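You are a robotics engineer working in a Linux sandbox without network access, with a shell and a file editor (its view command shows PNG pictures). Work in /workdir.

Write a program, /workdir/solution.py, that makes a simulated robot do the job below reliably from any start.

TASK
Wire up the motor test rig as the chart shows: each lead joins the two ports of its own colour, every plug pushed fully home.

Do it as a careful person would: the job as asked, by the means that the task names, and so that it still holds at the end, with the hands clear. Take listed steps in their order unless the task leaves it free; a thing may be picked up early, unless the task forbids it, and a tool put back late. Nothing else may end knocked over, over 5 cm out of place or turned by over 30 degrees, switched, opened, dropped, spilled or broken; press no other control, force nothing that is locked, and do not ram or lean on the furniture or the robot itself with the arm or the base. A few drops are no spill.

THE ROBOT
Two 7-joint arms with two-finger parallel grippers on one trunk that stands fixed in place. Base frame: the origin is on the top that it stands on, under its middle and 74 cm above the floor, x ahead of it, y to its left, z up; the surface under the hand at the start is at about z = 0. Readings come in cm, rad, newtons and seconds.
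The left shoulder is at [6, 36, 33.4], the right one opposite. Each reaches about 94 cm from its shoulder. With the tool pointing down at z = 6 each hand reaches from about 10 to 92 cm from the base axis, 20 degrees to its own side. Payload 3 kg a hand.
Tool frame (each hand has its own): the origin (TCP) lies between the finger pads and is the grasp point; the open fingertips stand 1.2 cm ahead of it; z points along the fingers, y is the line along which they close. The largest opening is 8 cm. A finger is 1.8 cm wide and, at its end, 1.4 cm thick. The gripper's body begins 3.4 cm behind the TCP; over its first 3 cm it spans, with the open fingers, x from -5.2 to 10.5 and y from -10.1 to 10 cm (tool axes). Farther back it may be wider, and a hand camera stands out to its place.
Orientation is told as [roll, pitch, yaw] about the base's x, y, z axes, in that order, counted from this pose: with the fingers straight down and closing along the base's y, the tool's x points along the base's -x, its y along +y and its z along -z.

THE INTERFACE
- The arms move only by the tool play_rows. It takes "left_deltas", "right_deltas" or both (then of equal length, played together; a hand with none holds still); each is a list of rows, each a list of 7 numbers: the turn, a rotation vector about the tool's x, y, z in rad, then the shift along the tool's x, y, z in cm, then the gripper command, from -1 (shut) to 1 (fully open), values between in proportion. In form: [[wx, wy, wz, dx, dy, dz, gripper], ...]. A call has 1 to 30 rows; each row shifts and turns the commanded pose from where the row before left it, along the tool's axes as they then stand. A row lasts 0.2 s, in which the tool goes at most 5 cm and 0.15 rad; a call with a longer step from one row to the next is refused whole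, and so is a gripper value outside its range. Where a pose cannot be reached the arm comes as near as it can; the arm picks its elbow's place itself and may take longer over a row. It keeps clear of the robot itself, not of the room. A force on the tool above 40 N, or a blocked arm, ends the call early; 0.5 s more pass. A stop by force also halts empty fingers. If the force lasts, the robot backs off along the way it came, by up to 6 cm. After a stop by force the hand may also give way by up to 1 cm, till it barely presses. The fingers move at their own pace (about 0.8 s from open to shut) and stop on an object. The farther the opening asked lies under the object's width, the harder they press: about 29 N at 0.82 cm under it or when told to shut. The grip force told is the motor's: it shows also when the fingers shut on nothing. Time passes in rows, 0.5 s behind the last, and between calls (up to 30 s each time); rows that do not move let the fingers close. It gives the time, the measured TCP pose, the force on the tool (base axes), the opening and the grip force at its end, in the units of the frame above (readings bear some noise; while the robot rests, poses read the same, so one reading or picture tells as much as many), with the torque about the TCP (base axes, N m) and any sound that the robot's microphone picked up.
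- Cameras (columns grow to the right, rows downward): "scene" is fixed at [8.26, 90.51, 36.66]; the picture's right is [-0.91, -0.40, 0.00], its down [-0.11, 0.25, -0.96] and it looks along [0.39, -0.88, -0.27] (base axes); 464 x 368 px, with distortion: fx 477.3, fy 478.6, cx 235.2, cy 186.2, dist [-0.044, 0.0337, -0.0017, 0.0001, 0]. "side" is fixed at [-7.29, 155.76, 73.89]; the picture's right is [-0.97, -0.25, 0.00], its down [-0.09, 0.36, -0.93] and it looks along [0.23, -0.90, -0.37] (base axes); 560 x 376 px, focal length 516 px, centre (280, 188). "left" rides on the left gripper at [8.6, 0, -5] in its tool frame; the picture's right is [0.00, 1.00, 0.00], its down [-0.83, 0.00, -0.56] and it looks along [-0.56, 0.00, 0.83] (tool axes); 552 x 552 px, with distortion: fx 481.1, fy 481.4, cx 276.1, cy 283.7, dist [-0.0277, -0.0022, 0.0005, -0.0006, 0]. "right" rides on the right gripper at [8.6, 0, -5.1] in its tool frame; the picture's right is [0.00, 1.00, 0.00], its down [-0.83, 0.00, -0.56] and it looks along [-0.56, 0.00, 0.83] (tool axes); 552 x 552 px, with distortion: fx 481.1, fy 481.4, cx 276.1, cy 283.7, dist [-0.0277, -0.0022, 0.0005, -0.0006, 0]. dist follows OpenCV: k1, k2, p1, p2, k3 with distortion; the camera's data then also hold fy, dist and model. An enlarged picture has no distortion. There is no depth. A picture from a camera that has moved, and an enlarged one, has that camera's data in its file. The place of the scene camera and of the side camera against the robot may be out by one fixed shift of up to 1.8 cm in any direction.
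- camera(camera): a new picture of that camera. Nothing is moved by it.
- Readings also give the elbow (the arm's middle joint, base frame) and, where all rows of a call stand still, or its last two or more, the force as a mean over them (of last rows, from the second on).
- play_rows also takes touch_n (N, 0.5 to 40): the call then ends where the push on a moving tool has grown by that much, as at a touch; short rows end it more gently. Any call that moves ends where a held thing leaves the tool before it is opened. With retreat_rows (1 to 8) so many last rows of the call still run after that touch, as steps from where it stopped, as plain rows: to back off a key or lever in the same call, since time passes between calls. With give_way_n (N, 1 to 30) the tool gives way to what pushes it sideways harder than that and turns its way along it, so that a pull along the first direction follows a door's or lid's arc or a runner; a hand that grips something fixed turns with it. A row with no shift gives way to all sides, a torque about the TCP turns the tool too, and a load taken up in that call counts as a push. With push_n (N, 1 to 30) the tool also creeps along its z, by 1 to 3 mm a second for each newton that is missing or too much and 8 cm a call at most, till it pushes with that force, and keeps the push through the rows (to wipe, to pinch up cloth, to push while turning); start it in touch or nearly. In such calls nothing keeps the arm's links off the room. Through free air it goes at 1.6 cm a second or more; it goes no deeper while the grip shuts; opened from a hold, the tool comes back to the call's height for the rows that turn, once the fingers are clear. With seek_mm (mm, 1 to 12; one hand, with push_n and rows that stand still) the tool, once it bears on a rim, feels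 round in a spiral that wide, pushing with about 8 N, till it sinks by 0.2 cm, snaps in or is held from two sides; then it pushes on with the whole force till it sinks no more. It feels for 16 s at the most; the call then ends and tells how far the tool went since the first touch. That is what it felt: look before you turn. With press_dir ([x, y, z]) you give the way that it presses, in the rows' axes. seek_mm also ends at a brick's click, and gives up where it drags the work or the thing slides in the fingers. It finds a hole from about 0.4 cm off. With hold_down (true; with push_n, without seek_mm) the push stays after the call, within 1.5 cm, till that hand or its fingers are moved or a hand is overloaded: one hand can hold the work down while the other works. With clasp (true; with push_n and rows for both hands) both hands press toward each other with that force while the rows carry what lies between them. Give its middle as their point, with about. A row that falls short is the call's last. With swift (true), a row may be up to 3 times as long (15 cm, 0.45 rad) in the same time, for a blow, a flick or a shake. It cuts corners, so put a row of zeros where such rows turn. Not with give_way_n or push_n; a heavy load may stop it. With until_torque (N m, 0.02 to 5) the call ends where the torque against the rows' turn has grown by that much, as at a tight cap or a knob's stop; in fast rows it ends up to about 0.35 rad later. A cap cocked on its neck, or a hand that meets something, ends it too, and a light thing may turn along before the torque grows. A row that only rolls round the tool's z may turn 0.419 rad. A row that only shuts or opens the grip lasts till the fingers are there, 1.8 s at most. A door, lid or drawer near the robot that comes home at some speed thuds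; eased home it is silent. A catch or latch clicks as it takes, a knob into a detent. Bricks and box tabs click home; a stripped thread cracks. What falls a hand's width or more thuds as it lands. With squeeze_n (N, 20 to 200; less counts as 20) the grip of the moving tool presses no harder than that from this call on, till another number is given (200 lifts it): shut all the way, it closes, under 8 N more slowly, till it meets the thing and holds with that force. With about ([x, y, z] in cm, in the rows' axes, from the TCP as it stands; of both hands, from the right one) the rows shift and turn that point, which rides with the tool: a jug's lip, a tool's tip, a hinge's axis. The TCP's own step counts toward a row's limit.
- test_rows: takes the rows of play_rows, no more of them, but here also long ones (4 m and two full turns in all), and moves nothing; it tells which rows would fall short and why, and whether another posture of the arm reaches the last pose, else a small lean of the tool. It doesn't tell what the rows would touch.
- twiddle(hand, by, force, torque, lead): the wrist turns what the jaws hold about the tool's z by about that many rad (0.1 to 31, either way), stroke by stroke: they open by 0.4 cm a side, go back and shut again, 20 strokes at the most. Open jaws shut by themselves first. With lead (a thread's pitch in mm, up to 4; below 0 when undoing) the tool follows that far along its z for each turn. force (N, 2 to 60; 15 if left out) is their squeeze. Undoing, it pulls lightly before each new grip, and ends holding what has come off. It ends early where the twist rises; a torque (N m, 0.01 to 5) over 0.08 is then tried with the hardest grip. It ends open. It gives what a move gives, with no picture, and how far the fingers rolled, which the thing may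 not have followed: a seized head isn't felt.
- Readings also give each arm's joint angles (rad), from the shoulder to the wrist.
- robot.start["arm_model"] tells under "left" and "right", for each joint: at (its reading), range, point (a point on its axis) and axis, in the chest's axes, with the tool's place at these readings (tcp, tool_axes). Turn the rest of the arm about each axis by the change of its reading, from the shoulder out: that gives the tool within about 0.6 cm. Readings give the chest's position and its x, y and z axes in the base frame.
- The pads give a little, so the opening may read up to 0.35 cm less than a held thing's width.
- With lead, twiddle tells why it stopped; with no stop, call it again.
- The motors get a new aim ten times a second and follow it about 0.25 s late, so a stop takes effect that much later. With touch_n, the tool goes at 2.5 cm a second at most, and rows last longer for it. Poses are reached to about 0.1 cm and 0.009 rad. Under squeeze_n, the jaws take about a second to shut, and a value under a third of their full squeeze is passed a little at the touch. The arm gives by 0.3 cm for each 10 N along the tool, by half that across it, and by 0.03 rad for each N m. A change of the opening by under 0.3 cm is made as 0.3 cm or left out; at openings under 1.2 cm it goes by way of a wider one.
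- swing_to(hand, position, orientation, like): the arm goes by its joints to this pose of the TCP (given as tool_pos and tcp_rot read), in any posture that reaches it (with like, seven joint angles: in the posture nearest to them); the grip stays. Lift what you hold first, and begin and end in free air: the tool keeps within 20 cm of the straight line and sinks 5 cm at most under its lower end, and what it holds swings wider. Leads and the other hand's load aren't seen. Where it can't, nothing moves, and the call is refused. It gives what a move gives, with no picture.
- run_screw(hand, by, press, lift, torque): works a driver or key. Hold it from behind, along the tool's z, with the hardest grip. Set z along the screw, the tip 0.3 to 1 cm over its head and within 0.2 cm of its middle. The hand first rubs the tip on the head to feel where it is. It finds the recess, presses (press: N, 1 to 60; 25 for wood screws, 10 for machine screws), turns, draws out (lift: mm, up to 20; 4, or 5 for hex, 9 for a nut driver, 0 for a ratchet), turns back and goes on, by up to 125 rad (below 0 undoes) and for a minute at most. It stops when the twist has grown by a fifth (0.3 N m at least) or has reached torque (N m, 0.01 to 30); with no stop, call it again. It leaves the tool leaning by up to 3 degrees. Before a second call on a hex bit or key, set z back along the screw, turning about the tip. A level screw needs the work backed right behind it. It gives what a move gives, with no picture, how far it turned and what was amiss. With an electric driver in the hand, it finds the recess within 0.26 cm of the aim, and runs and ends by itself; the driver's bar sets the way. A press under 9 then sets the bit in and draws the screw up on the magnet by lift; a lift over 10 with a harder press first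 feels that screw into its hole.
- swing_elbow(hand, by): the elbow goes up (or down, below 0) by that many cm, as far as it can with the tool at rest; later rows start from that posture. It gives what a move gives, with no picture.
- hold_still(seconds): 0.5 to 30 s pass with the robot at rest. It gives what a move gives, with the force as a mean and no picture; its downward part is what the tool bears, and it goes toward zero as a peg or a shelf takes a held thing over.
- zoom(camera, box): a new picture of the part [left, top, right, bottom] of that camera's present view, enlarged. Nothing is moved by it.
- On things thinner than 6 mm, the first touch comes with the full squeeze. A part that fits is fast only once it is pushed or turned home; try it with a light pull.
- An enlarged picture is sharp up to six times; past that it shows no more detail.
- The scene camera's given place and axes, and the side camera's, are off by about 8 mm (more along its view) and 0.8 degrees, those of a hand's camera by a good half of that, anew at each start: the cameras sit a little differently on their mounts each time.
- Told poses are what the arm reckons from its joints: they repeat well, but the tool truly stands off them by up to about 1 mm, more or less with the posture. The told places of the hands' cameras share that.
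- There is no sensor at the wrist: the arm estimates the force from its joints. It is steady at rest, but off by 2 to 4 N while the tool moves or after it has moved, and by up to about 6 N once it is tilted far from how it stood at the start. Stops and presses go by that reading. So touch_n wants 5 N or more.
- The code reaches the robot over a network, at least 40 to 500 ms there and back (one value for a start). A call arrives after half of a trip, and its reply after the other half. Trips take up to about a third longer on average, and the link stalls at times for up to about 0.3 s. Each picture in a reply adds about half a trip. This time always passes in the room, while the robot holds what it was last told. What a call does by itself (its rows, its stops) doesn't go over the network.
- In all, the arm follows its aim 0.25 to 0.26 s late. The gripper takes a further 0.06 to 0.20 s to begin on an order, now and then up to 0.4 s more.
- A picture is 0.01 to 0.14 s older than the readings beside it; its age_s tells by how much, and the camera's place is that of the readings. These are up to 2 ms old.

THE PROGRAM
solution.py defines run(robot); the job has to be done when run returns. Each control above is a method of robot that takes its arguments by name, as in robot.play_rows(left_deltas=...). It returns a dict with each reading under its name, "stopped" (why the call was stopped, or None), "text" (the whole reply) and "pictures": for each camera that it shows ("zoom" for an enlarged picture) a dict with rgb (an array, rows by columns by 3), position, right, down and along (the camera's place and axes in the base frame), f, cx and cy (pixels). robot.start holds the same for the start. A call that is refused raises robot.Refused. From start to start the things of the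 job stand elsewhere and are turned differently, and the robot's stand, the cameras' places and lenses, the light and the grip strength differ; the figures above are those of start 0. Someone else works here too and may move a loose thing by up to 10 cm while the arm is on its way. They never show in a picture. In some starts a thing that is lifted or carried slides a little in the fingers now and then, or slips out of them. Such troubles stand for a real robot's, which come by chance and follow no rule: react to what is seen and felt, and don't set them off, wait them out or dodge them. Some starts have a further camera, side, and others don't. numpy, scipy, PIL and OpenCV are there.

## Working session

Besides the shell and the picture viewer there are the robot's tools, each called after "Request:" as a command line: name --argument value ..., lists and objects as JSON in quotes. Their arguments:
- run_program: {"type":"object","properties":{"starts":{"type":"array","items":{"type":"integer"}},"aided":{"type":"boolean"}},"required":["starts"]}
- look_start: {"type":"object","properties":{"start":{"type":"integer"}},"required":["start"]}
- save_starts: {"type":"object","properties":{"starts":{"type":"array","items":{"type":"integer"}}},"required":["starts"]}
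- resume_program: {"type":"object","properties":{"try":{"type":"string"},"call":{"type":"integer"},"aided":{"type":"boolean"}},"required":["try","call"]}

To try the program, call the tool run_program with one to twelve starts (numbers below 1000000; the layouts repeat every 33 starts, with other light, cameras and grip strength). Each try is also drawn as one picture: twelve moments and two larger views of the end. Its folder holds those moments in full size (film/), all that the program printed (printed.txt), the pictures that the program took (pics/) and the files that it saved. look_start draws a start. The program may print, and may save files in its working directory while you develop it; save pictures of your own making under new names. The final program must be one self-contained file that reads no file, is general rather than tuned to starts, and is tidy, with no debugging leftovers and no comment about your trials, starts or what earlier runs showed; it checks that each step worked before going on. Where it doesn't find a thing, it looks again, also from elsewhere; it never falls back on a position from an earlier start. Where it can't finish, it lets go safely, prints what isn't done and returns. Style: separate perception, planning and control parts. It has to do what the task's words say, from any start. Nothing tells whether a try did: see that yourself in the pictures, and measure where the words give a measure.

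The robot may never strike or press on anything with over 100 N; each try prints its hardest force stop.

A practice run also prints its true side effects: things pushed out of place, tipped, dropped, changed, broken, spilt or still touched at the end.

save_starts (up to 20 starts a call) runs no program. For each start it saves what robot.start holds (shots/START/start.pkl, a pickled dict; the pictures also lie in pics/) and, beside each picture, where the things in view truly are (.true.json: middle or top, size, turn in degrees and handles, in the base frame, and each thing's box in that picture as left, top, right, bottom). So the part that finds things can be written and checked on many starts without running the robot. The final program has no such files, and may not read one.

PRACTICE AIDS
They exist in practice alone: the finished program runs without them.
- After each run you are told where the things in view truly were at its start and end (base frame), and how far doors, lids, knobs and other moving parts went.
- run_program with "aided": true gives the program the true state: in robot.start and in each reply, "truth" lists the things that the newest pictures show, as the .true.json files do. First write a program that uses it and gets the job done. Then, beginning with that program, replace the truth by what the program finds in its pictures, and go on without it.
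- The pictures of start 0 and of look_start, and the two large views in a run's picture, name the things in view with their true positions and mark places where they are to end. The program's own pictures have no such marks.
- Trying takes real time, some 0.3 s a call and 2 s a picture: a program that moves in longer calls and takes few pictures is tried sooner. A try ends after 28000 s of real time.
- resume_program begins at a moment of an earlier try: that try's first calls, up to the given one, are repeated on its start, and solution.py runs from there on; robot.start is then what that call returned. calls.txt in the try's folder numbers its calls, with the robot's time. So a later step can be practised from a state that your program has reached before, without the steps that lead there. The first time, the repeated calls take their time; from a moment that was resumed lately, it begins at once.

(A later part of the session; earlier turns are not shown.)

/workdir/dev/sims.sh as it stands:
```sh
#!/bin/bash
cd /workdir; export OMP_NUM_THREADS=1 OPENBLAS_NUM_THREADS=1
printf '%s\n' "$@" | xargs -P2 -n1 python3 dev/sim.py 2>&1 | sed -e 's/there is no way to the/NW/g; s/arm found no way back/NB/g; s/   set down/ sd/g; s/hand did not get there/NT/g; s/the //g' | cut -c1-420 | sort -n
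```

```bash
cd /workdir && cat src/i_job.py
```

```text
# =============================================================================
# The job
# =============================================================================

# The leans about the tool's axes, in degrees, through which a binding blade is rocked.
ROCKING = ((0, 4, 0), (0, -4, 0), (3, 0, 3), (-3, 0, -3), (0, 9, 0), (0, -9, 0), (-3, 0, 5), (3, 0, -5), (0, 0, 0))

# How far a plug may be off its hold (as in PlugShape.nudge) once it has been taken, carried, or pushed.
TAKEN, CARRIED, PUSHED = (0.15, 0.1, 0.2, 0.01, 0.08), (0.02, 0.1, 0.1, 0.01, 0.04), (0.08, 0.1, 0.35, 0.01, 0.15)

OVER_CABLES = 6.0       # with the tool so high over a port, its pads do not get under the leads nearby

# The hands and the yaws, in degrees, with which the ports are looked at.
CHECKING_SIDES = (("left", -40), ("left", -100), ("left", 10), ("right", 50), ("right", 100), ("right", 145))


class Job:
    ROUNDS, ATTEMPTS = 5, 6

    def __init__(self, robot):
        self.hands, self.room, self.floor = Hands(robot), Room(), Floor()
        self.planner = Planner(robot.start, self.room, self.floor)
        self.arms = self.planner.arms
        self.eyes = Eyes(self.hands, self.arms)
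        self.rigs = {}          # the rig's pose as each arm reckons it
        self.ports = {}         # colour: its two ports, the outer one first
        self.spots = {}         # colour: where its lead was last seen or left
        self.loads = {}         # hand: what it holds
        self.high = set()       # the ports whose plugs stood high at the last check
        self.pushes = np.zeros(len(PORTS), int)     # how often each port's plug was seated again

    def wire_up(self):
        self.study_rig()
        self.survey()
        for _ in range(self.ROUNDS):
            self.wire_leads()
            if self.attempt("ports", self.check_ports, 0.25) and not self.undone():
                break

    def undone(self):
        """The colours of the leads that have not been seen with both plugs fully home."""
        return [colour for colour in COLOURS
                if not self.ports or not self.wired(colour) or self.high & set(self.ports[colour])]

    def wired(self, colour):
        return all(port in self.room.seated for port in self.ports[colour])

    def wire_leads(self):
        """Bring one plug after another home, always of the first lead that lacks one and has attempts left."""
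        attempts = dict.fromkeys(COLOURS, self.ATTEMPTS)
        while due := [colour for colour in COLOURS if attempts[colour] and not self.wired(colour)]:
            attempts[due[0]] -= 1
            if not self.attempt(f"{due[0]} lead", self.connect, self.errand(due[0])) or self.hands.pops:
                self.attempt("ports", self.check_ports)

    def attempt(self, subject, step, *arguments):
        """Tells whether the step worked; if not, the hands are empty and back again."""
        try:
            step(*arguments)
            return True
        except Trouble as trouble:
            print(f"{subject}: {trouble}")
            self.recover()
            return False

    def errand(self, colour):
        first, second = sorted(self.ports[colour], key=lambda port: port in self.room.seated)
        return self.planner.errand(PlugShape(colour), first, second if second in self.room.seated else None)

    def connect(self, errand):
        try:
            giver = self.pick_up(errand)
        except NoGrasp as trouble:
            self.rearrange(errand, trouble.plug)
            raise
        self.hand_over(giver, errand)
        self.plug_in(other(giver), errand)

    def rearrange(self, errand, plug):
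        """Lay a lead whose plugs cannot be taken down anew; if need be, unplug its other end for that."""
        shape, picks = errand.shape, []
        if errand.anchor is None:
            picks, plug = self.planner.pinches(self.planner.on_lead(shape, plug)), None
        elif plug is not None:
            picks = self.planner.pinches(self.planner.at_plug(shape, plug))
        if shape.colour in self.spots:
            self.planner.note_mishap(self.spots[shape.colour])
        if picks:
            self.pinch_up(errand, picks[0], plug)
            self.set_down(picks[0].hand)
            self.rest(picks[0].hand)
        elif errand.anchor is not None:
            back = self.planner.errand(shape, errand.anchor_port, None)
            self.plug_in(self.unplug(back), back)

    def recover(self):
        """Put down what is still held, and bring both hands back."""
        for hand in sorted(HANDS, key=lambda hand: hand in self.loads):
            for step in (self.set_down, self.let_go, self.rest):
                try:
                    step(hand)
                except Trouble as trouble:
                    print(trouble)

    # --- moving ------------------------------------------------------------------------------------

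    def go(self, hand, joints, load=None):
        """Swing to the posture, planning anew where the arm leaves its way; tells whether it got there."""
        arm = self.arms[hand]
        if np.abs(self.hands.joints(hand) - joints).max() < 0.02:
            return True
        for _ in range(3):
            way = self.planner.route(hand, self.hands.state(), joints, load)
            if way is None:
                break
            if all(self.hands.swing(hand, arm, posture) for posture in way):
                return True
            if self.hands.is_at(hand, arm.poses(joints[None])[0]):
                return True
        return False

    def go_to_any(self, hand, poses, dislike=0.0):
        joints, _, cost = self.planner.approaches(hand, np.array(poses), self.hands.width(hand),
                                                  near=self.hands.joints(hand))
        cost = cost + dislike
        cost[~self.planner.clear_of_partner(hand, joints, 8, self.hands.joints(other(hand)))] = np.inf
        return any(self.go(hand, joints[i]) for i in np.argsort(cost)[:3] if np.isfinite(cost[i]))

    def rest(self, hand):
        """Bring the arm back; where it finds no way, it first draws the hand back."""
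        for _ in range(4):
            if self.go(hand, self.planner.rests[hand]):
                return
            self.hands.touch(hand, self.planner.retreat(hand, self.hands.state()), 12, 0.5)
        raise Trouble(f"the {hand} arm found no way back")

    def look_at(self, hand, point, distance):
        ways = np.array(list(itertools.product((0, -40, 40, -80, 80), (0, -14, 12)))) * DEG
        poses = [viewing_pose(point, distance, yaw, STRAIGHT_DOWN + lean) for yaw, lean in ways]
        return self.go_to_any(hand, poses, np.abs(ways) @ (0.3, 4))

    # --- getting to know the bench -----------------------------------------------------------------

    def study_rig(self):
        for hand in HANDS:
            pose = self.hands.pose(hand)
            self.hands.slide(hand, shifted(pose, max(36 - pose[2, 3], 0.1) * UP), 4)
        self.rest("right")
        for place in ((35, 3, 0), (25, 12, 0), (40, 18, 0), (35, -12, 0), (20, -5, 0)):
            if self.look_at("left", np.array(place), 44):
                self.room.rig = find_rig(self.eyes.view("left"))
                if self.room.rig is not None:
                    break
        else:
            raise Trouble("the rig was not found")
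        for hand in HANDS:
            self.study_camera(hand)
            self.rest(hand)

    def study_camera(self, hand):
        """See the ports from several sides, to learn the camera's mount and colours and the rig's pose."""
        middle, views = apply(self.room.rig, (-3.5, 3, 2.6)), []
        for distance, yaw, pitch in ((38, 0, 34), (27, 0, 5), (27, 50, 5), (27, 95, 0), (27, 95, 28), (27, 140, 30)):
            if self.go_to_any(hand, [viewing_pose(middle, distance + more, -self.arms[hand].side * yaw * DEG, pitch * DEG)
                                     for more in (0, 6)], (0, 1)):
                views.append(self.eyes.view(hand))
        self.eyes.mounts[hand], self.rigs[hand] = calibrate(views, self.room.rig)
        self.room.rig = self.rigs[hand]
        self.eyes.palettes[hand] = palette = Palette(views[0], self.room.rig)
        names = [palette.port_colour(views[0], place) for place in apply(self.room.rig, PORT_PLACES)]
        if all(names.count(colour) == 2 for colour in COLOURS):
            outward = np.argsort(-length(PORT_PLACES - (0, 3, 0)))
            self.ports = {colour: [port for port in outward if names[port] == colour] for colour in COLOURS}
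            self.room.pairs = list(self.ports.values())

    def survey(self):
        """Look the whole bench over for the chart and the loose leads."""
        views = []
        for hand in HANDS:
            for x, y in ((15, 19), (40, 22)):
                if self.look_at(hand, np.array([x, self.arms[hand].side * y, 0]), 46):
                    views.append(self.eyes.view(hand))
                    self.floor.take_in(views[-1], self.room)
            self.rest(hand)
        if self.room.chart is None:
            self.room.chart = find_chart(self.floor)
        for colour in COLOURS:
            shape = PlugShape(colour)
            if not any(port in self.room.seated for port in self.ports[colour]):
                found = distinct([plug for view in views for plug in find_plugs(view, shape, self.room)], shape)
                places = [shape.centre(plug) for _, plug in found[:1]] + [p for p, _ in self.floor.strands(colour)]
                self.spots.update({colour: place for place in places[:1]})

    def watch_ports(self, weight):
        """Look at the ports from one side after another, till it is plain what each of them holds."""
        watches = [PortWatch(port, PlugShape(colour)) for colour, ports in self.ports.items() for port in ports]
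        for hand, yaw in CHECKING_SIDES:
            doubtful = [watch for watch in watches if not watch.is_plain(weight)]
            if doubtful:
                self.rest(other(hand))
                self.hands.fingers(hand, 8)
                middle = np.mean([self.room.port(watch.port) for watch in doubtful], 0)
                poses = [viewing_pose(middle, far, yaw * DEG, pitch * DEG) for far in (30, 36) for pitch in (-7, 2)]
                for watch in doubtful if self.go_to_any(hand, poses, np.arange(4)) else ():
                    watch.take_in(self.eyes.port_view(hand, self.room.port(watch.port)), self.rigs[hand])
        for hand in HANDS:
            self.rest(hand)
        return [watch for watch in watches if watch.rises]

    def check_ports(self, weight=0.06):
        """Note which ports hold a plug, and see to the plugs that are not fully home."""
        self.hands.pops, self.high = 0, set()
        watches = self.watch_ports(weight)
        for watch in watches:
            if not watch.is_empty():
                self.room.seated.setdefault(watch.port, np.zeros(3))
            elif watch.port in self.room.seated:
                print(f"{watch.shape.colour} lead: a plug is out of its port again")
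                self.spots[watch.shape.colour] = self.room.port(watch.port) + 4 * self.room.seated.pop(watch.port)
        for watch in watches:
            if not watch.is_empty() and watch.rise() > watch.HOME:
                print(f"{watch.shape.colour} lead: a plug stands {watch.rise():.2f} cm high")
                self.high.add(watch.port)
                self.attempt(f"{watch.shape.colour} lead", self.seat_again, watch.shape, watch.port, watch.rise())

    # --- taking a lead up --------------------------------------------------------------------------

    def look_for(self, errand):
        """Look for the lead's loose plugs from one place after another. Each time that there seem to be
        some, gives the hand that sees them and each (score, pose)."""
        shape = errand.shape
        for attempt in range(3):
            if attempt == 2 and errand.anchor is None or shape.colour not in self.spots:
                self.survey()
            spot = self.spots.get(shape.colour, self.room.port(errand.port))
            if errand.anchor is not None and attempt:
                spot = errand.anchor + (3 - 2 * attempt) * 5 * np.cross(UP, unit(spot - errand.anchor))
            hand = "left" if spot[1] > 0 else "right"
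            self.rest(other(hand))
            self.hands.fingers(hand, 8)
            if self.look_at(hand, spot * (1, 1, 0), 34 + 5 * attempt):
                view = self.eyes.view(hand)
                self.floor.take_in(view, self.room)
                found = [(score, plug) for score, plug in find_plugs(view, shape, self.room)
                         if errand.anchor is None or length(plug[:3, 3] - errand.anchor) < CABLE_LENGTH + 3]
                if found:
                    yield hand, found[:2]

    def look_from_side(self, hand, shape, plug):
        """A close view of a lying plug from its side, in a list that is empty if there is no way to one."""
        middle, yaw = shape.centre(plug), np.arctan2(plug[1, 2], plug[0, 2])
        ways = np.array(list(itertools.product((-90, 90), (0, -25, 25, -50, 50), (0, 10), (26, 33))))
        poses = np.array([viewing_pose(middle, far, yaw + (side + off) * DEG, pitch * DEG)
                          for side, off, pitch, far in ways])
        rays = middle + np.arange(2, 14, 2)[:, None, None] * unit((poses @ CAMERA)[:, :3, 3] - middle)
        hidden = 5 * (self.room.distance(rays).min(0) < 0.5) + (self.room.loop_distance(rays).min(0) < 0)
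        found = self.go_to_any(hand, poses, np.abs(ways) @ (0, 0.03, 0.08, 0.08) + hidden)
        return [self.eyes.close_view(hand, middle + UP, 10)] if found else []

    def loose_plugs(self, errand):
        """The lead's loose plugs that a closer look confirms, the handiest first, each with its views."""
        shape, confirmed = errand.shape, False
        for hand, found in self.look_for(errand):
            found = ranked((min((pick.cost for pick in self.planner.picks(shape, plug)), default=50) - 5 * score,
                            plug, self.eyes.close_view(hand, shape.centre(plug), 10)) for score, plug in found)
            for _, plug, above in found:
                views = [above] + self.look_from_side(hand, shape, plug)
                plug, fit = locate_resting_plug(views, shape, plug, self.room)
                if fit > 0.58:
                    confirmed = True
                    yield plug, views
            if confirmed:
                return

    def choose_pick(self, errand):
        """The best grasp, with its plug, the roll of that plug's blade, and the side to which the cable bends."""
        shape = errand.shape
        stuck = None
        for plug, views in self.loose_plugs(errand):
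            stuck, self.spots[shape.colour] = plug, shape.centre(plug)
            roll = turn("z", resting_roll(views, shape, plug) if shape.keyed else 0)
            curl = self.floor.curl(shape, plug) * (errand.anchor is None)
            for pick in self.planner.useful_picks(errand, plug @ roll, curl):
< truncated lines 284-371 >
....shape.colour)
        pose = self.hands.pose(hand)
        _, top, _ = self.planner.lift(hand, self.hands.joints(hand), pose, load, toward)
        rise = min(top[2, 3] - pose[2, 3], 3)
        self.hands.trace(hand, [shifted(pose, rise * UP), top], 1.5, exact=False)

    # --- passing a plug on -------------------------------------------------------------------------

    def hand_over(self, giver, errand):
        """Pass the plug to the other hand, which takes it from behind, pointing along the fingers."""
        shape, taker, load = errand.shape, other(giver), self.loads[giver]
        grip, insertions = self.planner.takers_grip(taker, errand)
        for meeting in self.planner.meetings(giver, self.hands.joints(giver), load, errand, grip, insertions)[:6]:
            if self.go(giver, meeting.giving, load):
                self.hands.fingers(taker, TAKE_OPENING)
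                if self.go(taker, meeting.hover):
                    break
        else:
            raise Trouble("the hands cannot meet")
        view = self.eyes.grip_view(taker, giver, shape.centre(load.hold), 7)
        seen, fit = track_plug(view, 0.1, shape, load.hold, (0.2, 0.02, 0.15, 0.02, 0.15))
        pose = self.hands.pose(giver) @ (seen if fit > 0.5 else load.hold) @ turn("z", meeting.roll) @ inverse(grip)
        self.grasp(taker, pose, TAKE_OPENING, (0.8, 1.35))
        hold = grip @ turn("z", -meeting.roll if shape.keyed else 0)
        self.loads = {taker: Load(shape, hold, load.anchor, meeting.curl, meeting.outlet)}
        away = backed(self.hands.pose(giver), HOVER)
        for opening in PICK_OPENING + np.array((1, 2.5)):
            self.hands.fingers(giver, opening)
            if not self.hands.touch(giver, away, 10, 0.5):
                break
        self.rest(giver)
        self.measure_hold(taker)

    def measure_hold(self, hand, spread=TAKEN, least_fit=0.25):
        """See how the plug sits in the fingers; tells how far the camera has it beside their middle."""
        load, shape = self.loads[hand], self.loads[hand].shape
        view = self.eyes.grip_view(hand, hand, shape.points(load.hold, 1.8)[0], 5)
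        hold, fit = track_plug(view, 0.03, PlugShape(shape.colour, load.hold), load.hold, spread)
        if shape.keyed:
            blade, blade_fit = track_blade([view], shape, hold)
            hold, fit = (blade, blade_fit) if blade_fit > 0.6 else (hold, fit)
        hold = hold if fit > 0.4 else load.hold
        if fit < least_fit or hold[2, 2] < np.cos(20 * DEG):
            raise Trouble("the plug sits badly in the fingers")
        load.hold = centred(hold)
        return hold[1, 3]

    # --- plugging in and putting down --------------------------------------------------------------

    def plug_in(self, hand, errand):
        shape, load, self.room.rig = errand.shape, self.loads[hand], self.rigs[hand]
        ways = self.planner.insertions(hand, errand, load.hold, (0, np.pi) if shape.keyed else ROLLS,
                                       self.hands.joints(hand), load.curl)
        way = self.lay_down(hand, errand, ways) if load.anchor is None else self.go_over_port(hand, ways)
        self.push_home(hand, errand, way.roll)
        self.leave_plug(hand, errand)

    def push_home(self, hand, errand, roll, sweep=False):
        if errand.shape.keyed:
            self.push_blade_home(hand, errand, roll)
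        else:
            self.push_pin_home(hand, errand, roll, sweep)

    def leave_plug(self, hand, errand):
        """Press a plug that has snapped in right down, and let go of it."""
        load, watch = self.loads.pop(hand), PortWatch(errand.port, errand.shape)
        port = self.room.port(errand.port)
        self.room.seated.pop(errand.port, None)
        cramped = self.planner.finger_clearance(self.hands.pose(hand), 1.1) < 0.3
        self.room.seated[errand.port] = BEARINGS[bearing_of(self.hands.pose(hand)[:3, :3] @ load.curl)]
        if cramped:     # the fingertips may have come down on the rig
            self.hands.relax(hand)
            self.regrip(hand, shifted(self.hands.pose(hand), 0.35 * UP))
        self.hands.ease_in(hand, 20)
        self.hands.relax(hand)
        self.loosen(hand)
        watch.take_in(self.eyes.port_view(hand, port), self.room.rig)
        self.hands.shift(hand, max(port[2] + OVER_CABLES - self.hands.pose(hand)[2, 3], 0.1) * UP)
        self.withdraw(hand, load.outlet)
        self.rest(hand)
        if watch.is_amiss():
            raise Trouble("the plug does not look home")

    def seat_again(self, shape, port, rise):
        """Push on a plug that stands high. If that was in vain, a cable may lie under it: then it is put in anew."""
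        self.pushes[port] += 1
        if self.pushes[port] > 5:
            raise Trouble("it does not go further in")
        partner, = set(self.ports[shape.colour]) - {port}
        errand = self.planner.errand(shape, port, partner if partner in self.room.seated else None)
        hand = self.grasp_standing(errand, rise)
        if self.pushes[port] % 2:
            self.hands.ease_in(hand, 24)
        else:
            self.draw_out(hand, port)
            axes = inverse(seated_pose(self.room.rig, port, shape)) @ self.hands.pose(hand) @ self.loads[hand].hold
            self.push_home(hand, errand, np.arctan2(axes[1, 0], axes[0, 0]), sweep=True)
        self.leave_plug(hand, errand)

    def go_over_port(self, hand, ways):
        """Go to the first of the insertions to which there is a way, and give it."""
        for way in ways[:4]:
            if self.go(hand, way.hover, self.loads[hand]):
                return way
        raise Trouble("there is no way to the port")

    def lay_down(self, hand, errand, ways):
        """Go to the port so that the lead's other plug comes to lie beside the rig; gives the insertion."""
        load = self.loads[hand]
        for first, poses, way in itertools.islice(self.planner.lay_downs(hand, errand, ways, load.curl), 4):
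            if self.go(hand, first, load):
                out = unit((poses[0] - way.pose)[:3, 3] * (1, 1, 0))
                self.hands.trace(hand, poses[1:], 1.2)
                self.planner.note_laying(errand.port, out)
                self.spots[load.shape.colour] = self.room.port(errand.port) + 12 * out
                return way
        raise Trouble("there is no way to lay the lead down")

    def push_pin_home(self, hand, errand, roll, sweep):
        """Line the pin up with its hole, feel for that, and push till the plug snaps in."""
        load, shape, port = self.loads[hand], errand.shape, self.room.port(errand.port)
        seat = seated_pose(self.room.rig, errand.port, shape) @ turn("z", roll)
        favoured = unit((self.spots[shape.colour] - port if load.anchor is None else port - load.anchor) * (1, 1, 0))
        entries = self.planner.entries(errand, load, seat @ inverse(load.hold), favoured)
        for tried, shifts in enumerate(itertools.islice(entries, sweep, 4 + sweep)):
            self.hands.slide(hand, shifted(seat @ inverse(load.hold), (shape.pin + 2.5) * UP), 1.0)
            aside = self.measure_hold(hand, PUSHED, 0.66) if tried else self.measure_hold(hand, CARRIED)
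            tool = shifted(seat, self.disc_offset(hand, port)) @ inverse(shifted(load.hold, (0, aside, 0)))
            self.hands.trace(hand, [shifted(tool, by) for by in shifts], 0.6)
            snapped = self.hands.press(hand, 10, seek_mm=4)
            *astray, height = (self.hands.pose(hand) - tool)[:3, 3]
            if -0.2 < height < shape.pin - 0.25 and length(np.array(astray)) < 0.45:
                if snapped or self.twist_home(hand) or self.grip_anew(hand, seat) and self.twist_home(hand):
                    return
            self.hands.relax(hand)
        self.hands.shift(hand, 3 * UP)
        raise Trouble("the plug did not snap in")

    def disc_offset(self, hand, place):
        """By how much the hand's camera has a port off its place; nothing, where it is not clearly seen."""
        offset = locate_discs(self.eyes.close_view(hand, place, 5), place[None], 0.2)[0] - place
        return offset if length(offset) < 0.3 else np.zeros(3)

    def twist_home(self, hand):
        """Push on a pin that has entered its hole, twisting it to and fro if it binds; tells whether it snapped in."""
        if self.hands.ease_in(hand, 24):
            return True
        tip = self.loads[hand].hold[:3, 3]
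        spins = self.planner.twisting(hand, self.hands.joints(hand), self.hands.pose(hand), tip)
        return any(not self.hands.reading["stopped"] and self.hands.rock(hand, 25, spins, tip) for _ in range(2))

    def grip_anew(self, hand, seat):
        """Take a plug that has slid in the fingers straight again; tells whether it stood in its hole for that."""
        load = self.loads[hand]
        self.hands.relax(hand)
        if not self.hands.is_caught(hand):
            return False
        load.hold = make_pose(load.hold[2, 3] * UP)
        home = seat @ inverse(load.hold)
        rise = max((self.hands.pose(hand) - home)[2, 3], 0.3, 0.45 - self.planner.finger_clearance(home, 1.1))
        self.regrip(hand, shifted(home, rise * UP))
        return True

    def regrip(self, hand, pose):
        self.hands.fingers(hand, RELEASE_OPENING)
        self.hands.slide(hand, pose, 0.3)
        self.hands.fingers(hand, 0)

    def push_blade_home(self, hand, errand, roll):
        """Line the blade up with its slot, tap about for that, and push till the plug snaps in."""
        for _ in range(4):
            mouth = self.line_up_blade(hand, errand, roll)
            if self.tap_for_slot(hand, mouth) and self.rock_home(hand):
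                return
            self.hands.relax(hand)
            self.hands.shift(hand, 3.5 * UP)
            self.measure_hold(hand, PUSHED)
        raise Trouble("the plug did not snap in")

    def line_up_blade(self, hand, errand, roll):
        """Measure the blade in the fingers against several backgrounds, and the port from close by.
        Gives the plug's pose with its tip in the slot's mouth."""
        load, shape, views = self.loads[hand], errand.shape, []
        mouth = shifted(seated_pose(self.room.rig, errand.port, shape), shape.pin * UP)
        for height in (7.5, 5, 2.5):
            self.hands.slide(hand, shifted(mouth @ turn("z", roll) @ inverse(load.hold), height * UP))
            views.append(self.eyes.grip_view(hand, hand, load.hold[:3, 3], 4))
        hold, fit = track_blade(views, shape, load.hold)
        load.hold = hold if fit > 0.58 else load.hold
        self.hands.shift(hand, 1.5 * UP)
        ways = [way for half in (0, np.pi)
                for way in self.planner.insertions(hand, errand, load.hold, [roll + half], self.hands.joints(hand))]
        mouth = mouth @ turn("z", self.go_over_port(hand, ways).roll)
        self.hands.slide(hand, shifted(mouth @ inverse(load.hold), 2.5 * UP))
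        return shifted(mouth, self.disc_offset(hand, mouth[:3, 3]))

    def tap(self, hand, plug):
        """Set the held plug down lightly at this pose; gives where it came to rest."""
        load, now = self.loads[hand], self.hands.pose(hand)
        goal = plug @ inverse(load.hold)
        self.hands.trace(hand, [shifted(now, ((goal - now)[2, 3] + 0.5) * UP), shifted(goal, 0.5 * UP),
                                shifted(goal, 0.3 * UP)], 0.7)
        self.hands.touch(hand, shifted(goal, -0.9 * UP), 7, 0.08)
        return self.hands.pose(hand) @ load.hold

    def tap_for_slot(self, hand, mouth):
        """Tap till the blade sinks into the slot; tells whether it did.

        The picture leaves the tip's place open along the line of sight, which a tap beside the slot settles."""
        load, search = self.loads[hand], SlotSearch(mouth)
        tip = self.tap(hand, shifted(mouth @ make_pose((0, 0.6, 0)), 0.3 * UP))[:3, 3]
        sight = tip - (self.hands.pose(hand) @ CAMERA)[:3, 3]
        load.hold = shifted(load.hold, (mouth[2, 3] - tip[2]) * sight / sight[2] @ self.hands.pose(hand)[:3, :3])
        for _ in range(9):
            plug = self.tap(hand, search.best())
            if plug[2, 3] < mouth[2, 3] - 0.22:
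                return True
            search.rule_out(plug)
        return False

    def rock_home(self, hand):
        """Push on a blade that has entered its slot, rocking it where it binds; tells whether it snapped in."""
        tip, leaning = self.loads[hand].hold[:3, 3], np.zeros(3)
        snapped = self.hands.heard("snap") or self.hands.ease_in(hand, 24)
        for lean in np.array(ROCKING) * DEG:
            if snapped:
                break
            snapped, leaning = self.hands.rock(hand, 24, [(lean - leaning) / 5] * 5, tip), lean
        return snapped or self.hands.press(hand, 30, seek_mm=1)

    def set_down(self, hand):
        """Lay what the hand holds on a bare part of the table, and let go of it there."""
        load = self.loads.pop(hand, None)
        if load is None:
            return
        self.spots[load.shape.colour] = self.hands.pose(hand)[:3, 3]
        if self.hands.width(hand) > 0.12:
            self.take_up(hand, load)
            del self.loads[hand]
            for first, poses in itertools.islice(self.planner.set_downs(hand, self.hands.joints(hand), load), 4):
                if self.go(hand, first, load):
                    self.spots[load.shape.colour] = (0.3 * poses[0] + 0.7 * poses[-1])[:3, 3]
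                    self.hands.trace(hand, poses[1:-1], 1.2)
                    self.hands.touch(hand, poses[-1], 8, 0.4)
                    break
            else:
                pose = self.hands.pose(hand)
                self.hands.touch(hand, shifted(pose, -self.planner.headroom(pose, load) * UP), 8, 1.0)
            self.let_go(hand, load.outlet)

    def let_go(self, hand, outlet=0):
        """Open the fingers a little, and draw them off the plug and its cable."""
        if self.hands.opening[hand] > 5 or np.abs(self.hands.joints(hand) - self.planner.rests[hand]).max() < 0.1:
            return
        self.loosen(hand)
        self.withdraw(hand, outlet)

    def loosen(self, hand):
        self.hands.fingers(hand, max(self.hands.opening[hand], RELEASE_OPENING))
        self.hands.back(hand, 2.2)

    def withdraw(self, hand, outlet):
        opening, way = self.planner.withdrawal(hand, self.hands.joints(hand), self.hands.pose(hand), outlet)
        self.hands.fingers(hand, opening)
        self.hands.play(hand, way)
        self.hands.fingers(hand, 6)


def centred(hold):
    """The hold once the fingers have pressed the plug into their middle plane."""
    along = hold[:3, 2]
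    return shifted(tilted(hold, np.cross(along, unit(along * (1, 0, 1)))), (0, -hold[1, 3], 0))


def run(robot):
    job = Job(robot)
    try:
        job.wire_up()
    except Trouble as trouble:
        print(trouble)
        job.recover()
    print(f"Leads not done: {', '.join(job.undone())}." if job.undone() else "All leads are wired.")
```

```bash
cd /workdir && sed -n 280,375p src/i_job.py
```

```text
            stuck, self.spots[shape.colour] = plug, shape.centre(plug)
            roll = turn("z", resting_roll(views, shape, plug) if shape.keyed else 0)
            curl = self.floor.curl(shape, plug) * (errand.anchor is None)
            for pick in self.planner.useful_picks(errand, plug @ roll, curl):
                return pick, plug, roll, curl
        raise NoGrasp("no loose plug was found" if stuck is None else "no plug can be taken where it lies", stuck)

    def pick_up(self, errand):
        """Take a plug by its front end, across the fingers; tells with which hand."""
        shape = errand.shape
        pick, plug, roll, curl = self.choose_pick(errand)
        with self.planner.venture(pick.pose[:3, 3]):
            self.hover(pick)
            near = self.eyes.close_view(pick.hand, shape.points(plug, 2.0)[0], 7)
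            plug, (fit,) = fit_plug([near], [1e-3], shape, plug, (0.03, 0.3, 0.2, 0.1, 0.02))
            if fit < 0.4:
                raise Trouble("the plug is not where it was seen")
            for play in (0.06, -0.1):
                pose = self.planner.front_grasp(shape, plug, *pick.way, play)
                if pose is not None:
                    break
            else:
                raise Trouble("there is no room for the fingers")
            self.grasp(pick.hand, pose, PICK_OPENING, (0.8, 1.35))
        hold = centred(inverse(self.hands.pose(pick.hand)) @ plug @ roll)
        self.take_up(pick.hand, Load(shape, hold, errand.anchor, curl @ pose[:3, :3]))
        return pick.hand

    def pinch_up(self, errand, pick, plug):
        """Take a lead by any part of it, or close to the plug if that is given."""
        with self.planner.venture(pick.pose[:3, 3]):
            self.hover(pick)
            self.grasp(pick.hand, pick.pose, PINCH_OPENING, (0.15, 1.6))
        hold = make_pose((0, 0, 0.9)) @ turn("y", 90 * DEG) if plug is None else centred(inverse(pick.pose) @ plug)
        self.take_up(pick.hand, Load(errand.shape, hold, errand.anchor))

    def unplug(self, errand):
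        """Draw a plug out of the errand's port; tells with which hand."""
        hand = self.grasp_standing(errand)
        self.draw_out(hand, errand.port)
        toward = 0.8 * (self.spots[errand.shape.colour] - self.room.port(errand.port)) * (1, 1, 0)
        self.take_up(hand, self.loads[hand], toward)
        return hand

    def grasp_standing(self, errand, rise=0.0):
        """Take hold of the plug in the errand's port, so that its cable runs out between the fingers;
        tells with which hand."""
        for _, hand, grip, way in self.planner.standing_grasps(errand.shape, errand.port)[:4]:
            self.rest(other(hand))
            self.hands.fingers(hand, RELEASE_OPENING + 1)
            if self.go(hand, way.hover):
                break
        else:
            raise Trouble("there is no way to the plug in its port")
        self.room.rig = self.rigs[hand]
        plug = shifted(seated_pose(self.room.rig, errand.port, errand.shape), rise * UP)
        pose = plug @ turn("z", way.roll) @ inverse(grip)
        self.planner.note_grip(errand.port, pose[:3, 1])
        self.grasp(hand, pose, RELEASE_OPENING, (0.8, 1.35), 2.3)
        curl = self.room.seated[errand.port] @ pose[:3, :3]
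        hold = inverse(pose) @ plug if errand.shape.keyed else grip
        self.loads[hand] = Load(errand.shape, hold, errand.anchor, curl, np.sign(curl[0]))
        return hand

    def draw_out(self, hand, port):
        del self.room.seated[port]
        self.hands.shift(hand, 2.5 * UP, 0.25)
        self.hands.pops = 0

    def hover(self, pick):
        self.rest(other(pick.hand))
        self.hands.fingers(pick.hand, PICK_OPENING + 1.5)
        if not self.go(pick.hand, pick.hover):
            raise Trouble("there is no way to the lead")

    def grasp(self, hand, pose, opening, widths, slow=1.4):
        """Come in along the fingers and shut them; what they hold has to be as wide as expected."""
        self.hands.opening[hand] = opening
        self.hands.slide(hand, backed(pose, slow), 1.2)
        self.hands.touch(hand, pose, 12, 0.25)
        if length((self.hands.pose(hand) - pose)[:3, 3]) > 0.4:
            raise Trouble("something is in the fingers' way")
        self.hands.fingers(hand, 0)
        if self.hands.reading["stopped"]:
            self.hands.back(hand, 0.08)
            self.hands.fingers(hand, 0)
        if not widths[0] < self.hands.width(hand) < widths[1]:
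            raise Trouble("the grasp missed")

    def take_up(self, hand, load, toward=np.zeros(3)):
        self.loads[hand] = load
        self.floor.forget(load.shape.colour)
        pose = self.hands.pose(hand)
        _, top, _ = self.planner.lift(hand, self.hands.joints(hand), pose, load, toward)
        rise = min(top[2, 3] - pose[2, 3], 3)
        self.hands.trace(hand, [shifted(pose, rise * UP), top], 1.5, exact=False)
```

```bash
cd /workdir && cat src/h1_hands.py src/h2_eyes.py && cp -r src dev/bak/src_084
```

```text
# =============================================================================
# Control
# =============================================================================

class Hands:
    """The robot's calls, with its latest readings and the hands' commanded openings."""

    def __init__(self, robot):
        self.robot = robot
        self.reading = robot.start
        self.opening = {hand: 8.0 for hand in HANDS}
        self.pops = 0           # how often a plug was heard to come out

    def call(self, tool, **arguments):
        self.reading = getattr(self.robot, tool)(**arguments)
        self.pops += self.heard("pop")

    def pose(self, hand):
        roll, pitch, yaw = self.reading[hand + "_tcp_rot"]
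        return tool_pose(self.reading[hand + "_tool_pos"], yaw, pitch, roll)

    def joints(self, hand):
        return np.array(self.reading[hand + "_joint angles"])

    def width(self, hand):
        return self.reading[hand + "_grip_width"]

    def force(self, hand):
        return np.array(self.reading[hand + "_ft_force"])

    def state(self):
        return {hand: (self.joints(hand), self.width(hand)) for hand in HANDS}

    def heard(self, sound):
        return any(line.startswith("heard") and sound in line for line in self.reading["text"].splitlines())

    def play(self, hand, poses, **options):
        """Lead the tool through the poses; tells why it was stopped, if it was."""
        steps = inverse(np.concatenate([self.pose(hand)[None], poses[:-1]])) @ poses
        rows = np.column_stack([Rotation.from_matrix(steps[:, :3, :3]).as_rotvec(), steps[:, :3, 3],
                                np.full(len(steps), self.opening[hand] / 4 - 1)])
        rows[:, :6] = rows[:, :6].round(6)
        for first in range(0, len(rows), 30):
            self.call("play_rows", **{hand + "_deltas": rows[first:first + 30].tolist()}, **options)
            if self.reading["stopped"]:
                break
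        return self.reading["stopped"]

    def slide(self, hand, goal, step=2.5):
        self.trace(hand, [goal], step)

    def trace(self, hand, corners, step, exact=True):
        """Go straight from corner to corner; if exact, the last has to be reached."""
        stopped = self.play(hand, chained([self.pose(hand), *corners], step))
        if exact and not stopped and not self.is_at(hand, corners[-1]):     # an arm that began bent ends beside it
            stopped = self.play(hand, straight(self.pose(hand), corners[-1], step))
        if stopped or exact and not self.is_at(hand, corners[-1]):
            raise Trouble(f"the {hand} hand did not get there ({stopped or 'out of reach'})")

    def is_at(self, hand, pose):
        return length((self.pose(hand) - pose)[:3, 3]) < 0.6 and angle_between(self.pose(hand), pose) < 0.06

    def shift(self, hand, by, step=1.0):
        """Move the tool by so much, as far as it goes."""
        self.play(hand, straight(self.pose(hand), shifted(self.pose(hand), by), step))

    def back(self, hand, distance):
        self.shift(hand, -distance * self.pose(hand)[:3, 2])

    def stand(self, hand, rows=1, **options):
        return self.play(hand, np.array([self.pose(hand)] * rows), **options)

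    def fingers(self, hand, opening):
        if opening != self.opening[hand] or abs(opening - self.width(hand)) > 0.3:
            self.opening[hand] = opening
            self.stand(hand)

    def press(self, hand, force, rows=2, **options):
        """Push straight down till the force is reached; tells whether a plug snapped in."""
        self.stand(hand, rows, push_n=force, press_dir=(-self.pose(hand)[2, :3]).tolist(), **options)
        return self.heard("snap")

    def ease_in(self, hand, force):
        """Press, and give way sideways so that the plug does not bind."""
        return self.press(hand, force, 8, give_way_n=2)

    def relax(self, hand):
        """Take most of a push off, so that the bent arm does not spring forward when the fingers open."""
        self.ease_in(hand, 5)

    def is_caught(self, hand):
        """Whether what the hand holds resists small moves to both sides."""
        across, forces = self.pose(hand)[:3, 1], []
        for by in (0.3, -0.6, 0.3):
            self.shift(hand, by * across, 0.15)
            forces.append(self.force(hand) @ across)
        return forces[1] - forces[0] > 9

    def touch(self, hand, goal, force, step):
        """Go slowly toward the goal till the hand meets something; tells whether it did."""
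        return self.play(hand, straight(self.pose(hand), goal, step), touch_n=force)

    def rock(self, hand, force, spins, pivot):
        """Keep pushing while the tool makes small turns about a point in its frame; tells whether a plug snapped in."""
        rows = [[*spin, 0, 0, 0, self.opening[hand] / 4 - 1] for spin in np.vstack([spins, np.zeros((3, 3))]).tolist()]
        self.call("play_rows", **{hand + "_deltas": rows}, push_n=force, about=pivot.tolist())
        return self.heard("snap")

    def swing(self, hand, arm, joints):
        """Go to the posture by the joints; where the robot declines that, lead the tool along the same way.
        Tells whether the arm came to about that posture."""
        poses = arm.poses(joint_line(self.joints(hand), joints))
        try:
            self.call("swing_to", hand=hand, position=poses[-1, :3, 3].tolist(), like=joints.tolist(),
                      orientation=Rotation.from_matrix(poses[-1, :3, :3] @ TOOL_DOWN).as_euler("xyz").tolist())
        except self.robot.Refused:
            self.play(hand, chained([self.pose(hand), *poses[1:]], 3))
        if self.reading["stopped"]:
            raise Trouble(f"the {hand} arm was stopped ({self.reading['stopped']})")
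        return self.is_at(hand, poses[-1]) and np.abs(self.joints(hand) - joints).max() < 0.3

    def picture(self, hand):
        return self.robot.camera(camera=hand)["pictures"][hand]

    def enlarged(self, hand, box):
        return self.robot.zoom(camera=hand, box=[int(round(v)) for v in box])["pictures"]["zoom"]
class Eyes:
    """The hands' cameras, with what is known of their mounts and colours."""

    def __init__(self, hands, arms):
        self.hands, self.arms = hands, arms
        self.lenses = {hand: View(hands.reading["pictures"][hand]) for hand in HANDS}
        self.fittings = {hand: inverse(hands.pose(hand)) @ self.lenses[hand].told for hand in HANDS}
        self.mounts = {hand: np.eye(4) for hand in HANDS}
        self.palettes = dict.fromkeys(HANDS)

    def robot_balls(self, hand):
        """The hand's fingers and the other arm, which its camera may see."""
        partner, width = other(hand), self.hands.width(hand)
        fingers = finger_balls(width) + (0, 0, 0, 0.3 * (width > 5))
        centres, radii = self.arms[partner].balls(self.hands.joints(partner)[None], self.hands.width(partner))
        return np.vstack([centres[0], apply(self.hands.pose(hand), fingers[:, :3])]), np.r_[radii, fingers[:, 3]]

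    def view(self, hand):
        return View(self.hands.picture(hand), self.mounts[hand], self.robot_balls(hand), self.palettes[hand])

    def close_view(self, hand, point, size):
        """An enlarged picture of a region `size` wide around the point."""
        lens = self.lenses[hand]
        lens.pose = self.hands.pose(hand) @ self.fittings[hand] @ self.mounts[hand]
        bounds = np.array(lens.image.shape[1::-1])
        half = np.clip(lens.scale(point) * size / 2, bounds[0] / 12, bounds.min() / 2)
        middle = np.clip(lens.project(point), half, bounds - half)
        picture = self.hands.enlarged(hand, np.r_[middle - half, middle + half])
        return View(picture, self.mounts[hand], self.robot_balls(hand), self.palettes[hand], size)

    def port_view(self, hand, place):
        return self.close_view(hand, place + 1.5 * UP, 6)

    def grip_view(self, hand, holder, point, size):
        """A close view of what the holder has in its fingers; the point and the view are in that tool's frame."""
        tool = self.hands.pose(holder)
        view = self.close_view(hand, apply(tool, point), size)
        view.pose = inverse(tool) @ view.pose
        return view
```

```bash
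cd /workdir && time bash dev/sims.sh 3 11 6 20
```

```text
3 12 32s bl190 ye260 or270 wh170 re210 bl190 | 
6 12 66s bl180 ye150 or260 wh280 re30 bl40 | sd yellow [20. -8.] / yellow: NG / sd orange [ 29. -25.] / orange: NG / sd white [32. 24.] / white: NG
11 12 39s bl170 ye260 or270 wh220 re200 bl80 | sd red [21. 17.] / red: NG
20 12 36s bl220 ye180 or180 wh230 re190 bl60 | 
real	1m39.063s
user	2m52.768s
sys	0m0.927s
```

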